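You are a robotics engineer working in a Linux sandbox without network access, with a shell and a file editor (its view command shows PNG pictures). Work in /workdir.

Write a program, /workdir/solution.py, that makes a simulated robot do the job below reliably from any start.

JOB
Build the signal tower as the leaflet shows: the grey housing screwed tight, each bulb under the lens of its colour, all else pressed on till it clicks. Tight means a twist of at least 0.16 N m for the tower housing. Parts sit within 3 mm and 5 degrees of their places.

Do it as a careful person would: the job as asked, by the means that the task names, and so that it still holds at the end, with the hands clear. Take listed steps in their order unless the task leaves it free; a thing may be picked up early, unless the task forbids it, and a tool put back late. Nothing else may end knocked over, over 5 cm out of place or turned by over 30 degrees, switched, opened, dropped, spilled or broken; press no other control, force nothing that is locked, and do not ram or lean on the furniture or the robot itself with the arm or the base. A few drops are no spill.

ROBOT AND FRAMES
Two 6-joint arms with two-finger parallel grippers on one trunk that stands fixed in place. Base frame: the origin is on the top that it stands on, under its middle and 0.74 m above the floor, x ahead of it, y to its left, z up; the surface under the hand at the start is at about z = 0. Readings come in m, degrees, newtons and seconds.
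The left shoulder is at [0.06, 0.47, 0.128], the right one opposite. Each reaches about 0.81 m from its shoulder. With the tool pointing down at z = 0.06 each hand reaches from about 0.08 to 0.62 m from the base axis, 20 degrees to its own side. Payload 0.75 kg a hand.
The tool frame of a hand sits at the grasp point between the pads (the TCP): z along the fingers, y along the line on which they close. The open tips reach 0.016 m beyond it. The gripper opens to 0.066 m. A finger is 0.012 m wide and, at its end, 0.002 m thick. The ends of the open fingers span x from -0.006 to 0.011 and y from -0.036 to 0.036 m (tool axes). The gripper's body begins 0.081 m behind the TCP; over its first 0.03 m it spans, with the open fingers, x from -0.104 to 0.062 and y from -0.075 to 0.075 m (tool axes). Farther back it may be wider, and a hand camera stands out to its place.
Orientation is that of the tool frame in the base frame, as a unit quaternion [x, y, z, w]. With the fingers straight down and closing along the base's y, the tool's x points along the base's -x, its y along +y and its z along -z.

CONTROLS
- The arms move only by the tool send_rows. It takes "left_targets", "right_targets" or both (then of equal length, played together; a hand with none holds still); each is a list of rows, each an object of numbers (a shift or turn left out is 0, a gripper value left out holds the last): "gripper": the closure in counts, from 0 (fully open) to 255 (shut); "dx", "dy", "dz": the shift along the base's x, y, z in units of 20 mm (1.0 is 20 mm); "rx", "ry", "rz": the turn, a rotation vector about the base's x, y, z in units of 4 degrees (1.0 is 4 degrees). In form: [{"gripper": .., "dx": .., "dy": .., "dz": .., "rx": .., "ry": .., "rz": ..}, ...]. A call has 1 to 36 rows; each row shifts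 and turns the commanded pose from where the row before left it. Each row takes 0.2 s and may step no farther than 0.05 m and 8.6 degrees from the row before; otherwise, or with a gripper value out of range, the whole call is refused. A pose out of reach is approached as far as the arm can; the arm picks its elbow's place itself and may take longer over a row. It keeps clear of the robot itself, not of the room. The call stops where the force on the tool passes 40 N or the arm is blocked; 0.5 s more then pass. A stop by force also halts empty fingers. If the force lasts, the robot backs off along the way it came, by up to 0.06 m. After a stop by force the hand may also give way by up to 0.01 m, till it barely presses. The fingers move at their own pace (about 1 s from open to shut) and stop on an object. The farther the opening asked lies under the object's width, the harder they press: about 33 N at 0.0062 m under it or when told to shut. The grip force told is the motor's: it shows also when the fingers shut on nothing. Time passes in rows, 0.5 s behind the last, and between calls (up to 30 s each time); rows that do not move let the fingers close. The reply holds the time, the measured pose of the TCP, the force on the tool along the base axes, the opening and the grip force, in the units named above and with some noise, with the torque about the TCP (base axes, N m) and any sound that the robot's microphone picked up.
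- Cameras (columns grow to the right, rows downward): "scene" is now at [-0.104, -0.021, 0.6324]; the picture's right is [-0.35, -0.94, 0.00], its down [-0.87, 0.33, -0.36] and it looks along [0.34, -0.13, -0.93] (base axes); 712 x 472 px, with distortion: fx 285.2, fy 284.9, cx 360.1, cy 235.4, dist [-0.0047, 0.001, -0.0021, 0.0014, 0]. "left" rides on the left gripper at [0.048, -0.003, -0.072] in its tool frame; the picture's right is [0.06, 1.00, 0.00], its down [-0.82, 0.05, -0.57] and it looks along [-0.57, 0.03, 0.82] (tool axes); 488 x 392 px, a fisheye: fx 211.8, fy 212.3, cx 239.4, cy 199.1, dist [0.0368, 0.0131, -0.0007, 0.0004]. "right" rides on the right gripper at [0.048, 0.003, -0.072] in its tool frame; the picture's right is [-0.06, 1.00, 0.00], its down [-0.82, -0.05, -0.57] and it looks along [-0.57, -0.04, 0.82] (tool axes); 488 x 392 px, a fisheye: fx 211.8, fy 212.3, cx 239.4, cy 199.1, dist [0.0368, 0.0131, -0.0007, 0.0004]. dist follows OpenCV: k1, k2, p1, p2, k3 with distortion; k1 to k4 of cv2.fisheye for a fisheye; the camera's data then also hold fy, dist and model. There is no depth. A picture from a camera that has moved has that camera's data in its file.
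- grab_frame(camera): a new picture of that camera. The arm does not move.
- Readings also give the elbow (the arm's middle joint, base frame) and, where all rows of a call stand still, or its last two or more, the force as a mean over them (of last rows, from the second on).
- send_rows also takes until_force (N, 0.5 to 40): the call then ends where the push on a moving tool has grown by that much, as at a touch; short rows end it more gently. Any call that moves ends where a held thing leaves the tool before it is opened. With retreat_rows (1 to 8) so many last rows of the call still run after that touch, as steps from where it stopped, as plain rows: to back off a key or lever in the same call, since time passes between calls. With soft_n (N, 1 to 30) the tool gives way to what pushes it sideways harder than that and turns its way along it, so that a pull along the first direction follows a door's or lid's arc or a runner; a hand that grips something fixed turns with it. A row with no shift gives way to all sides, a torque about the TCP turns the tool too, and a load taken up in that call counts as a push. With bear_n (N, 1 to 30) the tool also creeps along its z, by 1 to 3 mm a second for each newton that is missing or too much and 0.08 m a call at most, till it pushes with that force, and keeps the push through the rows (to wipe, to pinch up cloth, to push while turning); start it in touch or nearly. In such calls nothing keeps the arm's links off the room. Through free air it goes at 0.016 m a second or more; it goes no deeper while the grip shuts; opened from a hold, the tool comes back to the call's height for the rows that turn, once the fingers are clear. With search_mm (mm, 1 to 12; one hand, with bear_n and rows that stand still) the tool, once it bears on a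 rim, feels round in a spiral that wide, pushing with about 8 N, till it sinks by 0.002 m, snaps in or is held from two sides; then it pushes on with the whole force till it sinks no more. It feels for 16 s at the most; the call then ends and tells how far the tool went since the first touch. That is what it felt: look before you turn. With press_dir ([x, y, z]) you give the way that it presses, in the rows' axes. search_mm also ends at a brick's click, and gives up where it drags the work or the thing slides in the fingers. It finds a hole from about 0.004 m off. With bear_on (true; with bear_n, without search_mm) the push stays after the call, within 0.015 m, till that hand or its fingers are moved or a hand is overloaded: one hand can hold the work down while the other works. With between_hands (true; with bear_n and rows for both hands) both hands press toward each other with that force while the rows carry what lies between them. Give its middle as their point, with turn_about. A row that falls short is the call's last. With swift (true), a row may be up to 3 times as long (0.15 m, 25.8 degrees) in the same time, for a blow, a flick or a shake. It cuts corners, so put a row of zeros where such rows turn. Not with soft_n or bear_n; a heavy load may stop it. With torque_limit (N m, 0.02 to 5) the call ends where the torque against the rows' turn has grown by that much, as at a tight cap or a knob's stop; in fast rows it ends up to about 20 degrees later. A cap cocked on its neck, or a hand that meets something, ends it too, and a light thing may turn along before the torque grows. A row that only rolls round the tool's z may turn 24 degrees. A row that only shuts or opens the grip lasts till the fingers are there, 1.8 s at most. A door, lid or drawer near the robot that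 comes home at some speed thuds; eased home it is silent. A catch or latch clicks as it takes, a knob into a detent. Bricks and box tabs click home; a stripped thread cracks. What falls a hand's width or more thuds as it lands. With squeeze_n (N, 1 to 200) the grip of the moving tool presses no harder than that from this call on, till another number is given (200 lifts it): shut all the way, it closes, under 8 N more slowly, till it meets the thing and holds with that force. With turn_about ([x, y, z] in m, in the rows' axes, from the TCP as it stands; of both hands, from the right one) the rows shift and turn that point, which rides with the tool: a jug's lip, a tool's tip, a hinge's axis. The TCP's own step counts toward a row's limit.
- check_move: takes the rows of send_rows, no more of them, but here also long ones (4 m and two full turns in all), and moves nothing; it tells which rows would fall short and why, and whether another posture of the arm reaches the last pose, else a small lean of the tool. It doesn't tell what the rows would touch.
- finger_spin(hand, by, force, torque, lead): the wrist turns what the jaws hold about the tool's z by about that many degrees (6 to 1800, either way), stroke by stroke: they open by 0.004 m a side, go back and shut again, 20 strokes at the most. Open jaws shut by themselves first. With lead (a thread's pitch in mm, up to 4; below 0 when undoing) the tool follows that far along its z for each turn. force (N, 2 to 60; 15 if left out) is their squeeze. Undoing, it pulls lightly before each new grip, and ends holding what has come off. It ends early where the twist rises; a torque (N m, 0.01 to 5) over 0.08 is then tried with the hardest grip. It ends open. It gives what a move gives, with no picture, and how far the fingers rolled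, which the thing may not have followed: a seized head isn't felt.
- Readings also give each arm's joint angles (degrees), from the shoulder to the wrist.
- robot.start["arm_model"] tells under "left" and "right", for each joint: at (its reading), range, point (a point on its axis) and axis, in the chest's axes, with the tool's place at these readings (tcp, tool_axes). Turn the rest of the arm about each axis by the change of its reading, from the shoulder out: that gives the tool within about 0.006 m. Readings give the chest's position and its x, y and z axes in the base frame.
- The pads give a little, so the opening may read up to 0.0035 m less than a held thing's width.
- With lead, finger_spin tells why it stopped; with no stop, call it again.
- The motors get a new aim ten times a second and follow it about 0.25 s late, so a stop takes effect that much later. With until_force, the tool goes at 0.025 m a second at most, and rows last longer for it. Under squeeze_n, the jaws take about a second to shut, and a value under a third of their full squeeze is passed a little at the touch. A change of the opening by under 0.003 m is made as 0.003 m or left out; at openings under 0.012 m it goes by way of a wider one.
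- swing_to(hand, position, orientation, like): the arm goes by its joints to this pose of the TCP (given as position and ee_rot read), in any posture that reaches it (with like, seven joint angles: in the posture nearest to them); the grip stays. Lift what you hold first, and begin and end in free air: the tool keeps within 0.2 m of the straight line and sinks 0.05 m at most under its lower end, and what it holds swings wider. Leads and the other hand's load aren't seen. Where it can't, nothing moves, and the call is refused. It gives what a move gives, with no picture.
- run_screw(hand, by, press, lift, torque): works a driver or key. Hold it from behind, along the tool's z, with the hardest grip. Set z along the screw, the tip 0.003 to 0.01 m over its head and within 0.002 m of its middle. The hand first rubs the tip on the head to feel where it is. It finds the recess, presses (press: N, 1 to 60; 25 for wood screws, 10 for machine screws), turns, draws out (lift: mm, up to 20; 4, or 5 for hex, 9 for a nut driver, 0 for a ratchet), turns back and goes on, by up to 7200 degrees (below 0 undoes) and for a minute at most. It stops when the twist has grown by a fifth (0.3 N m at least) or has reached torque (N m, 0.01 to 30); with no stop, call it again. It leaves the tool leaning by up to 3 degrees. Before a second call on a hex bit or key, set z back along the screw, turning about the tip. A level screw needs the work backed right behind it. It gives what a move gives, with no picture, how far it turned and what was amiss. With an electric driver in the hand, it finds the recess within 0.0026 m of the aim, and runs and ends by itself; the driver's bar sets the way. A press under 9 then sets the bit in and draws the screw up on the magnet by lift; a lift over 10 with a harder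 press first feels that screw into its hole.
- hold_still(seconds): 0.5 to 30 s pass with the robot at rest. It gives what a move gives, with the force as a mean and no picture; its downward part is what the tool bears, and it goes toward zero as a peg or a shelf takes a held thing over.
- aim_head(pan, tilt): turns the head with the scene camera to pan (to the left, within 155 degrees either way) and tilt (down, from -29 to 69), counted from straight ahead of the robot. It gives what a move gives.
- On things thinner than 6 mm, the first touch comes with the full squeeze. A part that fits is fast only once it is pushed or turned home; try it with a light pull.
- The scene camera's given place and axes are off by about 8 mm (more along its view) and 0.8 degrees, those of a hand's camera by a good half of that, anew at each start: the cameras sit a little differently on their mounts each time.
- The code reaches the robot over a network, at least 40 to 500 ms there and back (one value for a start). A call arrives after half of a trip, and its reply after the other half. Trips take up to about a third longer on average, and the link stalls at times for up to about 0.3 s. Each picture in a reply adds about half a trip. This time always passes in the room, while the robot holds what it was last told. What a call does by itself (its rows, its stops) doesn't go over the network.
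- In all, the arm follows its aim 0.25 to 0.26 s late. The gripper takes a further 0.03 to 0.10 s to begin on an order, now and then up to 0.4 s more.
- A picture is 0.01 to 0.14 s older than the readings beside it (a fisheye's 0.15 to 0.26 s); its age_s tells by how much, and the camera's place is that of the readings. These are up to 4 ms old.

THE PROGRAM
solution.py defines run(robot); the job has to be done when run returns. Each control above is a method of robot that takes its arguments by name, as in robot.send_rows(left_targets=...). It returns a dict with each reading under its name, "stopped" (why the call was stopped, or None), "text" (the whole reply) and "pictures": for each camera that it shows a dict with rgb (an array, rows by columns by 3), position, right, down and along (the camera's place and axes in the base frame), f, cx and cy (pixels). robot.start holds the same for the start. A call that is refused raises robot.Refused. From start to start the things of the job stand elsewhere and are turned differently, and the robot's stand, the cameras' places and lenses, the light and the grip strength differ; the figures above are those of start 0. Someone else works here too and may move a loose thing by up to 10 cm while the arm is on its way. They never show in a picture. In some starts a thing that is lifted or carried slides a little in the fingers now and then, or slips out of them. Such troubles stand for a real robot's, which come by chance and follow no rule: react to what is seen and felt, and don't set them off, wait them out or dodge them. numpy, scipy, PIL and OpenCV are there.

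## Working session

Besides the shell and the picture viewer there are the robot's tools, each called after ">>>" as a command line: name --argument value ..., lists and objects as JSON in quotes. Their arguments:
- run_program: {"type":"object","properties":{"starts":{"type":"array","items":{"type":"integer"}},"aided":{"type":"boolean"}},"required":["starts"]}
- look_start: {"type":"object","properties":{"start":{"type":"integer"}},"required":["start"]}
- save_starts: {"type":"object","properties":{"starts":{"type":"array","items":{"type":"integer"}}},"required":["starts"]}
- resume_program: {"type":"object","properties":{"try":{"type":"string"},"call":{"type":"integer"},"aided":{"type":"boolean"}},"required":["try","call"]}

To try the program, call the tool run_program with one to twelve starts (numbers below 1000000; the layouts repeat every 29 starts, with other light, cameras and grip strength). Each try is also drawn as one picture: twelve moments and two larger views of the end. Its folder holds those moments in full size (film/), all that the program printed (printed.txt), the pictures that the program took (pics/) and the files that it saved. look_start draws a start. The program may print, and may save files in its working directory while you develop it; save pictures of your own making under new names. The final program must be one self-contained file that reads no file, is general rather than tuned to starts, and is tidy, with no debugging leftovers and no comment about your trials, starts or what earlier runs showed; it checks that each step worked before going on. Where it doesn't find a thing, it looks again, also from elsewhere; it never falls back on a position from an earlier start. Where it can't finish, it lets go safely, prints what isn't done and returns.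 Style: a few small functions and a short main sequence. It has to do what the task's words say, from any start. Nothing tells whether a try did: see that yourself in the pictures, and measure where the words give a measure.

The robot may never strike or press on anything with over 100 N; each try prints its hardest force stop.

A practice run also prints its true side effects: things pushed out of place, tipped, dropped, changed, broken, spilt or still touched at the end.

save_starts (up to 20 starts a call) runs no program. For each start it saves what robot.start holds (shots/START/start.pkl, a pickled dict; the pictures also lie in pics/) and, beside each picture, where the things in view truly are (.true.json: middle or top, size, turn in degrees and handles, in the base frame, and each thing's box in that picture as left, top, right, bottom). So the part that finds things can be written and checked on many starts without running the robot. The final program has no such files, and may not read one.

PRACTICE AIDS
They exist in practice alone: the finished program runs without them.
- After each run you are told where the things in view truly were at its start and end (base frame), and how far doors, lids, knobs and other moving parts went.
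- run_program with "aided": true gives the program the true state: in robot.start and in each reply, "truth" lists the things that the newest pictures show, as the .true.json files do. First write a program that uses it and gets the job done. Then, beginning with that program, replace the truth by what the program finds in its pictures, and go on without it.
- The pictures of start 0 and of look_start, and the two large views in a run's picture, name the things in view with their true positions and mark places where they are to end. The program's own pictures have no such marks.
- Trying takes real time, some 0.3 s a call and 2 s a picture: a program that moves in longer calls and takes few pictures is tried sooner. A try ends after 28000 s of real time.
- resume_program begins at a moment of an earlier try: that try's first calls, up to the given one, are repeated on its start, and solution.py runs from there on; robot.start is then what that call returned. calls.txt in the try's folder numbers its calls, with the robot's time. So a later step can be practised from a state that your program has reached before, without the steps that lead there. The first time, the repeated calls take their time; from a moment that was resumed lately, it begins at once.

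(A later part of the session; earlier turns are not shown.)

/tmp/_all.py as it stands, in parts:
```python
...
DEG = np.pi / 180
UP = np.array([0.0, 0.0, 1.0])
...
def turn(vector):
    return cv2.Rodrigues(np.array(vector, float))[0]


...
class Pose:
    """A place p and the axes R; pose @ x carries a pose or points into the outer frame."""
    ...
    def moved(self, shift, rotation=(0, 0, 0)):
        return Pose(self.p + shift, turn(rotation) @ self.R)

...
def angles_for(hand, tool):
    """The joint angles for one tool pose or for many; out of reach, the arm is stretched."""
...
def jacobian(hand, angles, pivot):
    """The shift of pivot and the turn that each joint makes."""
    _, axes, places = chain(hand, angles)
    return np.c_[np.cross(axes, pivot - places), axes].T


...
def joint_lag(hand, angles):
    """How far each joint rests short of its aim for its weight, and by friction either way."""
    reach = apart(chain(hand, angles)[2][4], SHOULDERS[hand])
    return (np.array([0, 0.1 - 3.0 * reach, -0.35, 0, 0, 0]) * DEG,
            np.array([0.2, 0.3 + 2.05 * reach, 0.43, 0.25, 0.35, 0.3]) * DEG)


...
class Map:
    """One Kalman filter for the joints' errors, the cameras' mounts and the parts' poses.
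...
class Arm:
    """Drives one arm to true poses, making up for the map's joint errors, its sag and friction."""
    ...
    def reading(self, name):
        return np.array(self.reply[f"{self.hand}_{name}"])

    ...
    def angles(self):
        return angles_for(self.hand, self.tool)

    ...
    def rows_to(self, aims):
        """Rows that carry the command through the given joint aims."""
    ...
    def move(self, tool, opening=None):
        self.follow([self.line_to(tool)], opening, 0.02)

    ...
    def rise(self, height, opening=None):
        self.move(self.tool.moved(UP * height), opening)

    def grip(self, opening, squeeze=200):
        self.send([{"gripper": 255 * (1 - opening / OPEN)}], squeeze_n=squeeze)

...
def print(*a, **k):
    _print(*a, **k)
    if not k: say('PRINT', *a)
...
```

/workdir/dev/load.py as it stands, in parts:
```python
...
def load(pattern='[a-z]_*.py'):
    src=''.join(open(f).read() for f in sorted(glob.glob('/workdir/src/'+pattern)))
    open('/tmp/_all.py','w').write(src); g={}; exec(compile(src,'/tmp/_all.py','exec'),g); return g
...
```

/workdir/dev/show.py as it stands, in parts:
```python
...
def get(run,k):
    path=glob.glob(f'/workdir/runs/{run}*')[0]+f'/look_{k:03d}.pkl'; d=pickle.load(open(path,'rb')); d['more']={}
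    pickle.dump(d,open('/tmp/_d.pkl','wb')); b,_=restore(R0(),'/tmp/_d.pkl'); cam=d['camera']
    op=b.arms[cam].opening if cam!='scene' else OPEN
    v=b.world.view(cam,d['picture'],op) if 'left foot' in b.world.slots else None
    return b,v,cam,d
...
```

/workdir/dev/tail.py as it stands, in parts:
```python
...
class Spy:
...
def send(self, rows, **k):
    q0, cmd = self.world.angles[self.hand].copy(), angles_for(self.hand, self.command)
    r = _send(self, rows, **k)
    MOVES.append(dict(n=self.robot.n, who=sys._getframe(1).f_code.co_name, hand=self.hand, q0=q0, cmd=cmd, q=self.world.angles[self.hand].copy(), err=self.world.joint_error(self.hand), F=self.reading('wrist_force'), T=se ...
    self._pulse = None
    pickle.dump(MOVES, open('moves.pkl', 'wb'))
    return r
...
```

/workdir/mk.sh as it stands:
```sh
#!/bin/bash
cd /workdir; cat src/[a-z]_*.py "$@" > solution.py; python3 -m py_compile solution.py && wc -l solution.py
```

View /workdir/start0/pics/000_scene.png

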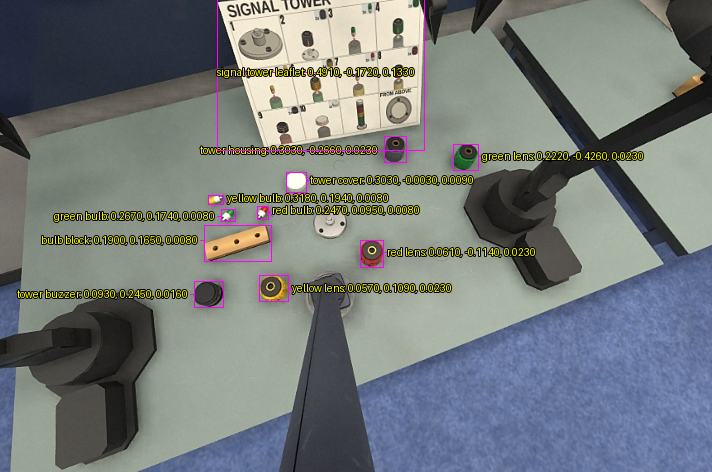

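```bash
cd /workdir && cat dev/t_stiff.py dev/t_raw.py dev/o.sh; ls runs; python3 dev/t_stiff.py 016 2>&1 | tail -50
```

```text
import sys; sys.path.insert(0,'dev'); from load import *
import numpy as np,re
g=load(); globals().update(g); np.set_printoptions(linewidth=200,suppress=True,precision=2)
D=[]
for line in open('runs/007_start1/out.txt'):
    br=[np.array([float(x) for x in b.replace(',',' ').split()]) for b in re.findall(r'\[([-0-9., e]+)\]',line)]
    if line.startswith('pose'): q0=br[1]*DEG; k=len(D); pose=line[:40]
    elif re.match(r'-?[0-9.]+ \[',line) and len(br)==3:
        tool,ax,pl=chain('right',q0); J=np.c_[np.cross(ax,tool.p-pl),ax]; tau=-J@np.r_[br[1],br[2]]
        D.append(np.r_[br[0],tau,k])
D=np.array(D)
for k in np.unique(D[:,-1]):
    d=D[D[:,-1]==k]; out=[]
    for j in range(6):
        c=np.polyfit(d[:,j]*DEG,d[:,6+j],1); out.append('K %.0f zero %.2f r %.2f'%(c[0],-c[1]/c[0]/DEG,np.corrcoef(d[:,j],d[:,6+j])[0,1]))
    print(out)
import sys; sys.path.insert(0,'/workdir/dev'); from show import *
run=sys.argv[1]; lo,hi=eval(sys.argv[2]); J=eval(sys.argv[3])
M=pickle.load(open(glob.glob(f'runs/{run}*/moves.pkl')[0],'rb'))
for m in M:
    if not lo<=m['n']<=hi: continue
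    Jm=jacobian(m['hand'],m['q'],chain(m['hand'],m['q'])[0].p); tau=-Jm.T@np.r_[m['F'],m['T']]
    s=''
    for j in J:
        p=m['pulse'][0][j] if m['pulse'] else np.nan
        s+=' | q%d %.2f mv%+5.2f pls%+5.2f cmd%+5.2f tau%+5.1f'%(j+1,m['q'][j]/DEG,(m['q'][j]-m['q0'][j])/DEG,(p-m['q'][j])/DEG,(m['cmd'][j]-m['q'][j])/DEG,tau[j])
    print(m['n'],m['who'][:5],m['rows'],s)
#!/bin/bash
sed -E 's/stopped in row [0-9]+ \(\w+ hand\): //; s/, .press_dir.: \[0, 0, -1\]//' $(ls -d /workdir/runs/${1}*|tail -1)/out.txt
003_start21
004_start1
005_start1
005_start16
005_start9
006_start1
007_start1
008_start1
009_start1
010_start1
011_start1
012_start1
013_start1
014_start1
015_start21
016_start4
017_start4
018_start4
['K 19 zero -0.17 r 0.48', 'K -11 zero -1.26 r -0.43', 'K 311 zero -0.29 r 0.97', 'K 9 zero 0.06 r 0.17', 'K -172 zero 0.00 r -0.90', 'K 4 zero 0.18 r 0.53']
['K -17 zero 0.39 r -0.24', 'K -12 zero -2.03 r -0.43', 'K 358 zero -0.27 r 0.94', 'K 21 zero -0.16 r 0.65', 'K -279 zero -0.00 r -0.89', 'K 3 zero 0.53 r 0.36']
['K 30 zero -0.25 r 0.37', 'K -26 zero -1.89 r -0.62', 'K 342 zero -0.48 r 0.87', 'K 12 zero 0.01 r 0.48', 'K -244 zero 0.03 r -0.78', 'K 6 zero -0.04 r 0.63']
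['K 433 zero 0.02 r 0.93', 'K 29 zero -0.70 r 0.82', 'K 228 zero -0.40 r 0.88', 'K -76 zero -0.23 r -0.84', 'K -169 zero 0.15 r -0.74', 'K 11 zero 0.09 r 0.86']
```

```bash
cd /workdir && python3 - <<'E'
import json,glob
f=sorted(glob.glob('shots/4/**/*scene*.true.json',recursive=True)); print(f)
d=json.load(open(f[0])); d=d['things'] if isinstance(d,dict) else d
for t in d: print(t['name'],t.get('centre'),t.get('size'))
E
cat dev/show.py dev/load.py; python3 dev/t_raw.py 016 "95,330" "[1,2,3,4]" | grep -E "press|feel_" | cut -c1-230
```

```text
['shots/4/pics/000_scene.true.json']
tower housing [0.405, 0.101, 0.023] [0.05, 0.05, 0.045]
green bulb [0.109, 0.046, 0.008] [0.016, 0.016, 0.034]
green lens [0.368, 0.018, 0.023] [0.05, 0.05, 0.045]
yellow bulb [0.086, 0.177, 0.008] [0.016, 0.016, 0.034]
yellow lens [0.329, 0.247, 0.023] [0.05, 0.05, 0.045]
red bulb [0.136, 0.027, 0.008] [0.016, 0.016, 0.034]
red lens [0.254, 0.137, 0.023] [0.05, 0.05, 0.045]
tower buzzer [0.146, 0.274, 0.016] [0.05, 0.05, 0.031]
tower cover [0.201, -0.238, 0.009] [0.05, 0.05, 0.017]
signal tower leaflet [0.592, 0.074, 0.133] [0.42, 0.193, 0.265]
bulb block [0.24, 0.265, 0.008] [0.14, 0.04, 0.016]
import sys; sys.path.insert(0,'/workdir/dev'); from load import *; from mont import mont
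import numpy as np,cv2
src=''.join(open(f).read() for f in sorted(glob.glob('/workdir/src/[a-z]_*.py')))+open('/workdir/dev/tail.py').read()
open('/tmp/_all.py','w').write(src); exec(compile(src,'/tmp/_all.py','exec'))
np.set_printoptions(precision=2)
class R0: n=0
def get(run,k):
    path=glob.glob(f'/workdir/runs/{run}*')[0]+f'/look_{k:03d}.pkl'; d=pickle.load(open(path,'rb')); d['more']={}
    pickle.dump(d,open('/tmp/_d.pkl','wb')); b,_=restore(R0(),'/tmp/_d.pkl'); cam=d['camera']
    op=b.arms[cam].opening if cam!='scene' else OPEN
    v=b.world.view(cam,d['picture'],op) if 'left foot' in b.world.slots else None
    return b,v,cam,d
def pic(run,k,focus=None,size=420,redo=True):
    b,v,cam,d=get(run,k); w=b.world
    if redo: print(k,{n:round(float(s),2) for n,s in w.observe(cam,v).items()})
    E=[w.edges_of(cam,v,n) for n in (focus or w.holder) if n in w.holder]; E=[e for e in E if len(e.points)]
    im=draw(v,E,size=size) if focus and E else draw(v,E,sc=size/392)
    cv2.putText(im,str(k),(3,14),0,0.5,(0,255,255),1); return im
if __name__=='__main__':
    a=sys.argv; focus=a[3].split(',') if len(a)>3 and a[3] else None
    mont([pic(a[1],k,focus,int(a[5]) if len(a)>5 else 420) for k in eval(a[2])],int(a[4]) if len(a)>4 else 3)
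import glob,sys,pickle,json
def load(pattern='[a-z]_*.py'):
    src=''.join(open(f).read() for f in sorted(glob.glob('/workdir/src/'+pattern)))
    open('/tmp/_all.py','w').write(src); g={}; exec(compile(src,'/tmp/_all.py','exec'),g); return g
def draw(view,edges_list,size=None,sc=2,box=None):
    import cv2,numpy as np
    im=(255*np.clip(view.image[:,:,::-1]*.62,0,1)**.8).astype('uint8')
    im[view.hidden>0]=im[view.hidden>0]//2+np.array([60,0,0],'uint8')
    if size:
        uv=np.vstack([e.pixels for e in edges_list]); c=(uv.max(0)+uv.min(0))/2; sc=size/((uv.max(0)-uv.min(0)).max()*1.25)
        M=np.array([[sc,0,size/2-c[0]*sc],[0,sc,size/2-c[1]*sc]]); out=(size,size)
    else:
        box=box or (0,0,im.shape[1],im.shape[0]); M=np.array([[sc,0,-box[0]*sc],[0,sc,-box[1]*sc]],float); out=(int((box[2]-box[0])*sc),int((box[3]-box[1])*sc))
    im=cv2.warpAffine(im,M,out,flags=cv2.INTER_CUBIC)
    for e in edges_list:
        for u in e.pixels@M[:,:2].T+M[:,2]: cv2.circle(im,(int(round(u[0])),int(round(u[1]))),1,(255,0,255),-1)
    return im
108 feel_ 5  | q2 8.17 mv+1.13 pls-0.13 cmd-0.13 tau +1.5 | q3 118.51 mv+0.24 pls+0.13 cmd+0.13 tau +1.2 | q4 -59.43 mv-1.39 pls-0.43 cmd-0.43 tau +0.3 | q5 37.12 mv-0.86 pls-0.25 cmd-0.25 tau -0.2
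109 press 4  | q2 8.09 mv-0.08 pls +nan cmd+1.31 tau+10.8 | q3 118.59 mv+0.08 pls +nan cmd+1.79 tau+12.4 | q4 -58.94 mv+0.49 pls +nan cmd+3.16 tau +3.4 | q5 37.00 mv-0.12 pls +nan cmd-0.23 tau +1.3
110 press 4  | q2 8.13 mv+0.04 pls +nan cmd+2.84 tau -2.7 | q3 119.08 mv+0.48 pls +nan cmd+2.96 tau -2.5 | q4 -57.70 mv+1.24 pls +nan cmd+4.79 tau -0.7 | q5 36.07 mv-0.94 pls +nan cmd+0.50 tau -0.1
111 press 4  | q2 8.16 mv+0.03 pls +nan cmd-1.28 tau -3.0 | q3 119.09 mv+0.01 pls +nan cmd-0.51 tau -2.3 | q4 -57.90 mv-0.20 pls +nan cmd+0.21 tau -0.9 | q5 36.09 mv+0.02 pls +nan cmd-0.16 tau +0.4
138 feel_ 5  | q2 21.84 mv+0.28 pls-0.19 cmd-0.19 tau +2.3 | q3 84.74 mv+1.05 pls+0.03 cmd+0.03 tau +0.6 | q4 -0.37 mv+0.30 pls+0.20 cmd+0.20 tau +0.1 | q5 73.34 mv-1.15 pls-0.41 cmd-0.41 tau -0.7
139 press 4  | q2 21.70 mv-0.14 pls +nan cmd+1.21 tau+10.6 | q3 85.30 mv+0.56 pls +nan cmd+1.21 tau+10.0 | q4 -0.31 mv+0.06 pls +nan cmd+0.19 tau -0.1 | q5 72.82 mv-0.52 pls +nan cmd+0.45 tau +2.3
140 press 4  | q2 21.66 mv-0.05 pls +nan cmd-1.47 tau -2.6 | q3 85.34 mv+0.04 pls +nan cmd-0.35 tau -2.3 | q4 -0.41 mv-0.10 pls +nan cmd+0.39 tau +0.0 | q5 72.77 mv-0.05 pls +nan cmd+0.02 tau -0.5
168 feel_ 5  | q2 27.82 mv+0.43 pls+0.40 cmd+0.40 tau +2.8 | q3 90.70 mv+0.70 pls-0.37 cmd-0.37 tau +2.1 | q4 -57.64 mv-0.67 pls+0.20 cmd+0.20 tau +1.0 | q5 86.60 mv-0.62 pls+0.27 cmd+0.27 tau -0.2
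169 press 4  | q2 27.80 mv-0.02 pls +nan cmd-1.11 tau -0.5 | q3 90.66 mv-0.04 pls +nan cmd-0.54 tau -1.6 | q4 -57.64 mv-0.00 pls +nan cmd-0.13 tau -0.6 | q5 86.63 mv+0.03 pls +nan cmd+0.61 tau -0.8
171 press 4  | q2 27.96 mv+0.01 pls +nan cmd-1.14 tau -0.8 | q3 92.13 mv+0.07 pls +nan cmd-0.65 tau +0.1 | q4 -59.76 mv-0.12 pls +nan cmd-0.00 tau +0.0 | q5 86.07 mv+0.03 pls +nan cmd+0.61 tau +0.7
199 feel_ 5  | q2 20.14 mv-0.05 pls-0.53 cmd-0.53 tau +5.6 | q3 79.39 mv+1.43 pls-0.02 cmd-0.02 tau +4.7 | q4 -0.38 mv+0.14 pls+0.08 cmd+0.08 tau -0.4 | q5 80.64 mv-1.16 pls-0.11 cmd-0.11 tau +0.5
200 press 4  | q2 20.03 mv-0.12 pls +nan cmd+1.47 tau+10.7 | q3 79.76 mv+0.37 pls +nan cmd+0.97 tau +8.9 | q4 -0.38 mv-0.00 pls +nan cmd+0.05 tau +0.1 | q5 80.39 mv-0.26 pls +nan cmd+0.65 tau +1.6
201 press 4  | q2 20.02 mv-0.01 pls +nan cmd-1.21 tau -1.1 | q3 79.74 mv-0.03 pls +nan cmd-0.79 tau -0.6 | q4 -0.38 mv+0.00 pls +nan cmd+0.09 tau +0.0 | q5 80.42 mv+0.04 pls +nan cmd+0.43 tau +0.0
225 feel_ 5  | q2 20.66 mv+0.15 pls+0.22 cmd+0.22 tau +2.7 | q3 85.05 mv+1.04 pls-0.42 cmd-0.42 tau +1.7 | q4 -44.80 mv-0.40 pls-0.14 cmd-0.14 tau +0.8 | q5 85.88 mv-1.06 pls+0.21 cmd+0.21 tau -0.4
226 press 4  | q2 20.27 mv-0.39 pls +nan cmd+1.51 tau+12.2 | q3 85.20 mv+0.16 pls +nan cmd+0.97 tau +9.8 | q4 -43.59 mv+1.21 pls +nan cmd+4.27 tau +5.5 | q5 85.16 mv-0.72 pls +nan cmd-0.03 tau +0.1
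227 press 4  | q2 20.27 mv-0.00 pls +nan cmd-1.29 tau -0.1 | q3 85.19 mv-0.02 pls +nan cmd-0.73 tau -0.1 | q4 -43.60 mv-0.01 pls +nan cmd-0.31 tau -0.2 | q5 85.15 mv-0.01 pls +nan cmd+0.34 tau -0.2
252 feel_ 5  | q2 20.44 mv-0.52 pls-1.40 cmd-1.40 tau +2.9 | q3 72.09 mv+1.22 pls-0.23 cmd-0.23 tau +4.0 | q4 13.99 mv+0.11 pls+0.10 cmd+0.10 tau -0.5 | q5 90.42 mv-1.76 pls+0.08 cmd+0.08 tau +1.4
253 press 4  | q2 20.42 mv-0.02 pls +nan cmd-1.22 tau -0.9 | q3 72.11 mv+0.01 pls +nan cmd-1.03 tau -0.8 | q4 13.99 mv+0.00 pls +nan cmd+0.11 tau +0.2 | q5 90.42 mv+0.01 pls +nan cmd+0.39 tau -0.1
255 press 4  | q2 24.33 mv-0.04 pls +nan cmd-1.25 tau -1.6 | q3 68.87 mv+0.07 pls +nan cmd-1.09 tau -2.5 | q4 15.58 mv+0.01 pls +nan cmd+0.10 tau +0.2 | q5 95.00 mv-0.05 pls +nan cmd+0.44 tau -1.1
280 feel_ 5  | q2 20.06 mv-0.55 pls-1.57 cmd-1.57 tau +1.5 | q3 67.73 mv+2.35 pls-0.29 cmd-0.29 tau +3.1 | q4 -15.75 mv-0.10 pls+0.07 cmd+0.07 tau +0.3 | q5 95.02 mv-2.12 pls+0.17 cmd+0.17 tau +1.5
281 press 4  | q2 19.93 mv-0.13 pls +nan cmd+1.40 tau+11.4 | q3 68.14 mv+0.41 pls +nan cmd+1.12 tau +9.6 | q4 -15.44 mv+0.31 pls +nan cmd+1.88 tau +2.2 | q5 94.87 mv-0.16 pls +nan cmd+0.19 tau +1.4
282 press 4  | q2 19.87 mv-0.06 pls +nan cmd-1.21 tau -1.0 | q3 68.22 mv+0.08 pls +nan cmd-0.64 tau -0.8 | q4 -15.48 mv-0.04 pls +nan cmd-0.02 tau +0.1 | q5 94.75 mv-0.11 pls +nan cmd+0.41 tau -0.1
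308 feel_ 4  | q2 29.75 mv-1.28 pls-1.60 cmd-1.60 tau +2.6 | q3 47.58 mv+3.02 pls-0.24 cmd-0.24 tau +4.7 | q4 -8.95 mv+0.09 pls+0.24 cmd+0.24 tau +0.2 | q5 91.36 mv-1.82 pls+0.22 cmd+0.22 tau +3.4
309 press 4  | q2 29.52 mv-0.22 pls +nan cmd-0.91 tau +1.4 | q3 47.90 mv+0.32 pls +nan cmd-0.79 tau +2.8 | q4 -8.98 mv-0.03 pls +nan cmd+0.07 tau +0.1 | q5 91.11 mv-0.25 pls +nan cmd+0.44 tau +2.0
311 press 4  | q2 22.67 mv-0.03 pls +nan cmd-1.03 tau +1.1 | q3 61.55 mv+0.02 pls +nan cmd-0.50 tau +0.8 | q4 -10.07 mv+0.02 pls +nan cmd+0.03 tau -0.0 | q5 77.34 mv+0.00 pls +nan cmd+0.18 tau +0.1
```

```bash
cd /workdir && cat > dev/e8.py <<'E'
def run(robot):
    robot = Spy(robot); w = Map(robot.start); arm = Arm(robot, w, 'right'); K = np.array([170, 265, 227, 65, 80, 15.]); LOG = []
    arm.grip(0)
    for p, lean in (([0.36, -0.40, 0.03], [0.65, 0, 0]), ([0.50, -0.45, 0.03], [0, -0.6, 0]), ([0.30, -0.14, 0.03], [0, 0, 0])):
        tool = Pose(p, turn(lean) @ np.diag([-1., 1, -1]))
        arm.move(tool.moved(UP * 0.05)); arm.move(tool.moved(UP * 0.012))
        arm.send([{'dz': -0.25}] * 12, until_force=6)
        q0 = w.angles['right'].copy(); J = jacobian('right', q0, arm.tool.p + arm.tool.axis * 0.014)
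        def go(f, extra, tag):
            sag, fr = joint_lag('right', q0)
            aim = q0 + sag - f * J[2] / K + fr * [0, f > 0, 0, 0, 0, 0] + extra * DEG
            now = angles_for('right', arm.command)
            arm.send(arm.rows_to([(now + aim) / 2, aim, aim, aim]))
            LOG.append(dict(tag=tag, f=f, q0=q0, cmd=angles_for('right', arm.command), q=w.angles['right'].copy(), F=arm.reading('wrist_force'), T=arm.reading('torque'), text=arm.reply['text'], stop=arm.reply['stopped']))
            pickle.dump(LOG, open('log.pkl', 'wb'))
        for f in (0, 5, 10, 15, 20, 25, 20, 10, 0, 18): go(f, np.zeros(6), 'ramp')
        for j, size in ((0, 1.2), (2, 1.0), (3, 1.6), (4, 1.6)):
            for s in (0.5, 1, 0, -0.5, -1, 0): go(18, np.eye(6)[j] * s * size, 'j%d' % (j + 1))
        go(0, np.zeros(6), 'ramp'); arm.rise(0.06)
E
./mk.sh dev/tail.py dev/e8.py
```

```text
1789 solution.py
```

>>> run_program --starts '[4]'

```text
start 4: the program ran to its end; ended at 182 s after 118 calls; force stops 1, the hardest at 45 N; side effects: none; picture: runs/019_start4/film.png
truly, at the start (base frame, m): tower housing middle [0.405, 0.101, 0.023], turned -154.0 degrees; green bulb middle [0.109, 0.046, 0.008], turned -139.0 degrees; green lens middle [0.368, 0.018, 0.023], turned -99.0 degrees; yellow bulb middle [0.086, 0.177, 0.008], turned -127.0 degrees; yellow lens middle [0.329, 0.247, 0.023], turned -51.0 degrees; red bulb middle [0.136, 0.027, 0.008], turned 17.0 degrees; red lens middle [0.254, 0.137, 0.023], turned 59.0 degrees; tower buzzer middle [0.146, 0.274, 0.016], turned -166.0 degrees; tower cover middle [0.201, -0.238, 0.009], turned 51.0 degrees; signal tower leaflet middle [0.592, 0.074, 0.133], turned -94.0 degrees; bulb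 block middle [0.24, 0.265, 0.008], turned -90.0 degrees
truly, at the end (base frame, m): tower housing middle [0.405, 0.101, 0.023], turned -154.0 degrees; green bulb middle [0.109, 0.046, 0.008], turned -139.0 degrees; green lens middle [0.368, 0.018, 0.023], turned -99.0 degrees; yellow bulb middle [0.086, 0.177, 0.008], turned -127.0 degrees; yellow lens middle [0.329, 0.247, 0.023], turned -51.0 degrees; red bulb middle [0.136, 0.027, 0.008], turned 17.0 degrees; red lens middle [0.254, 0.137, 0.023], turned 59.0 degrees; tower buzzer middle [0.146, 0.274, 0.016], turned -166.0 degrees; tower cover middle [0.201, -0.238, 0.009], turned 51.0 degrees; bulb block middle [0.24, 0.265, 0.008], turned -90.0 degrees; signal tower leaflet middle [0.592, 0.074, 0.133], turned -94.0 degrees
```

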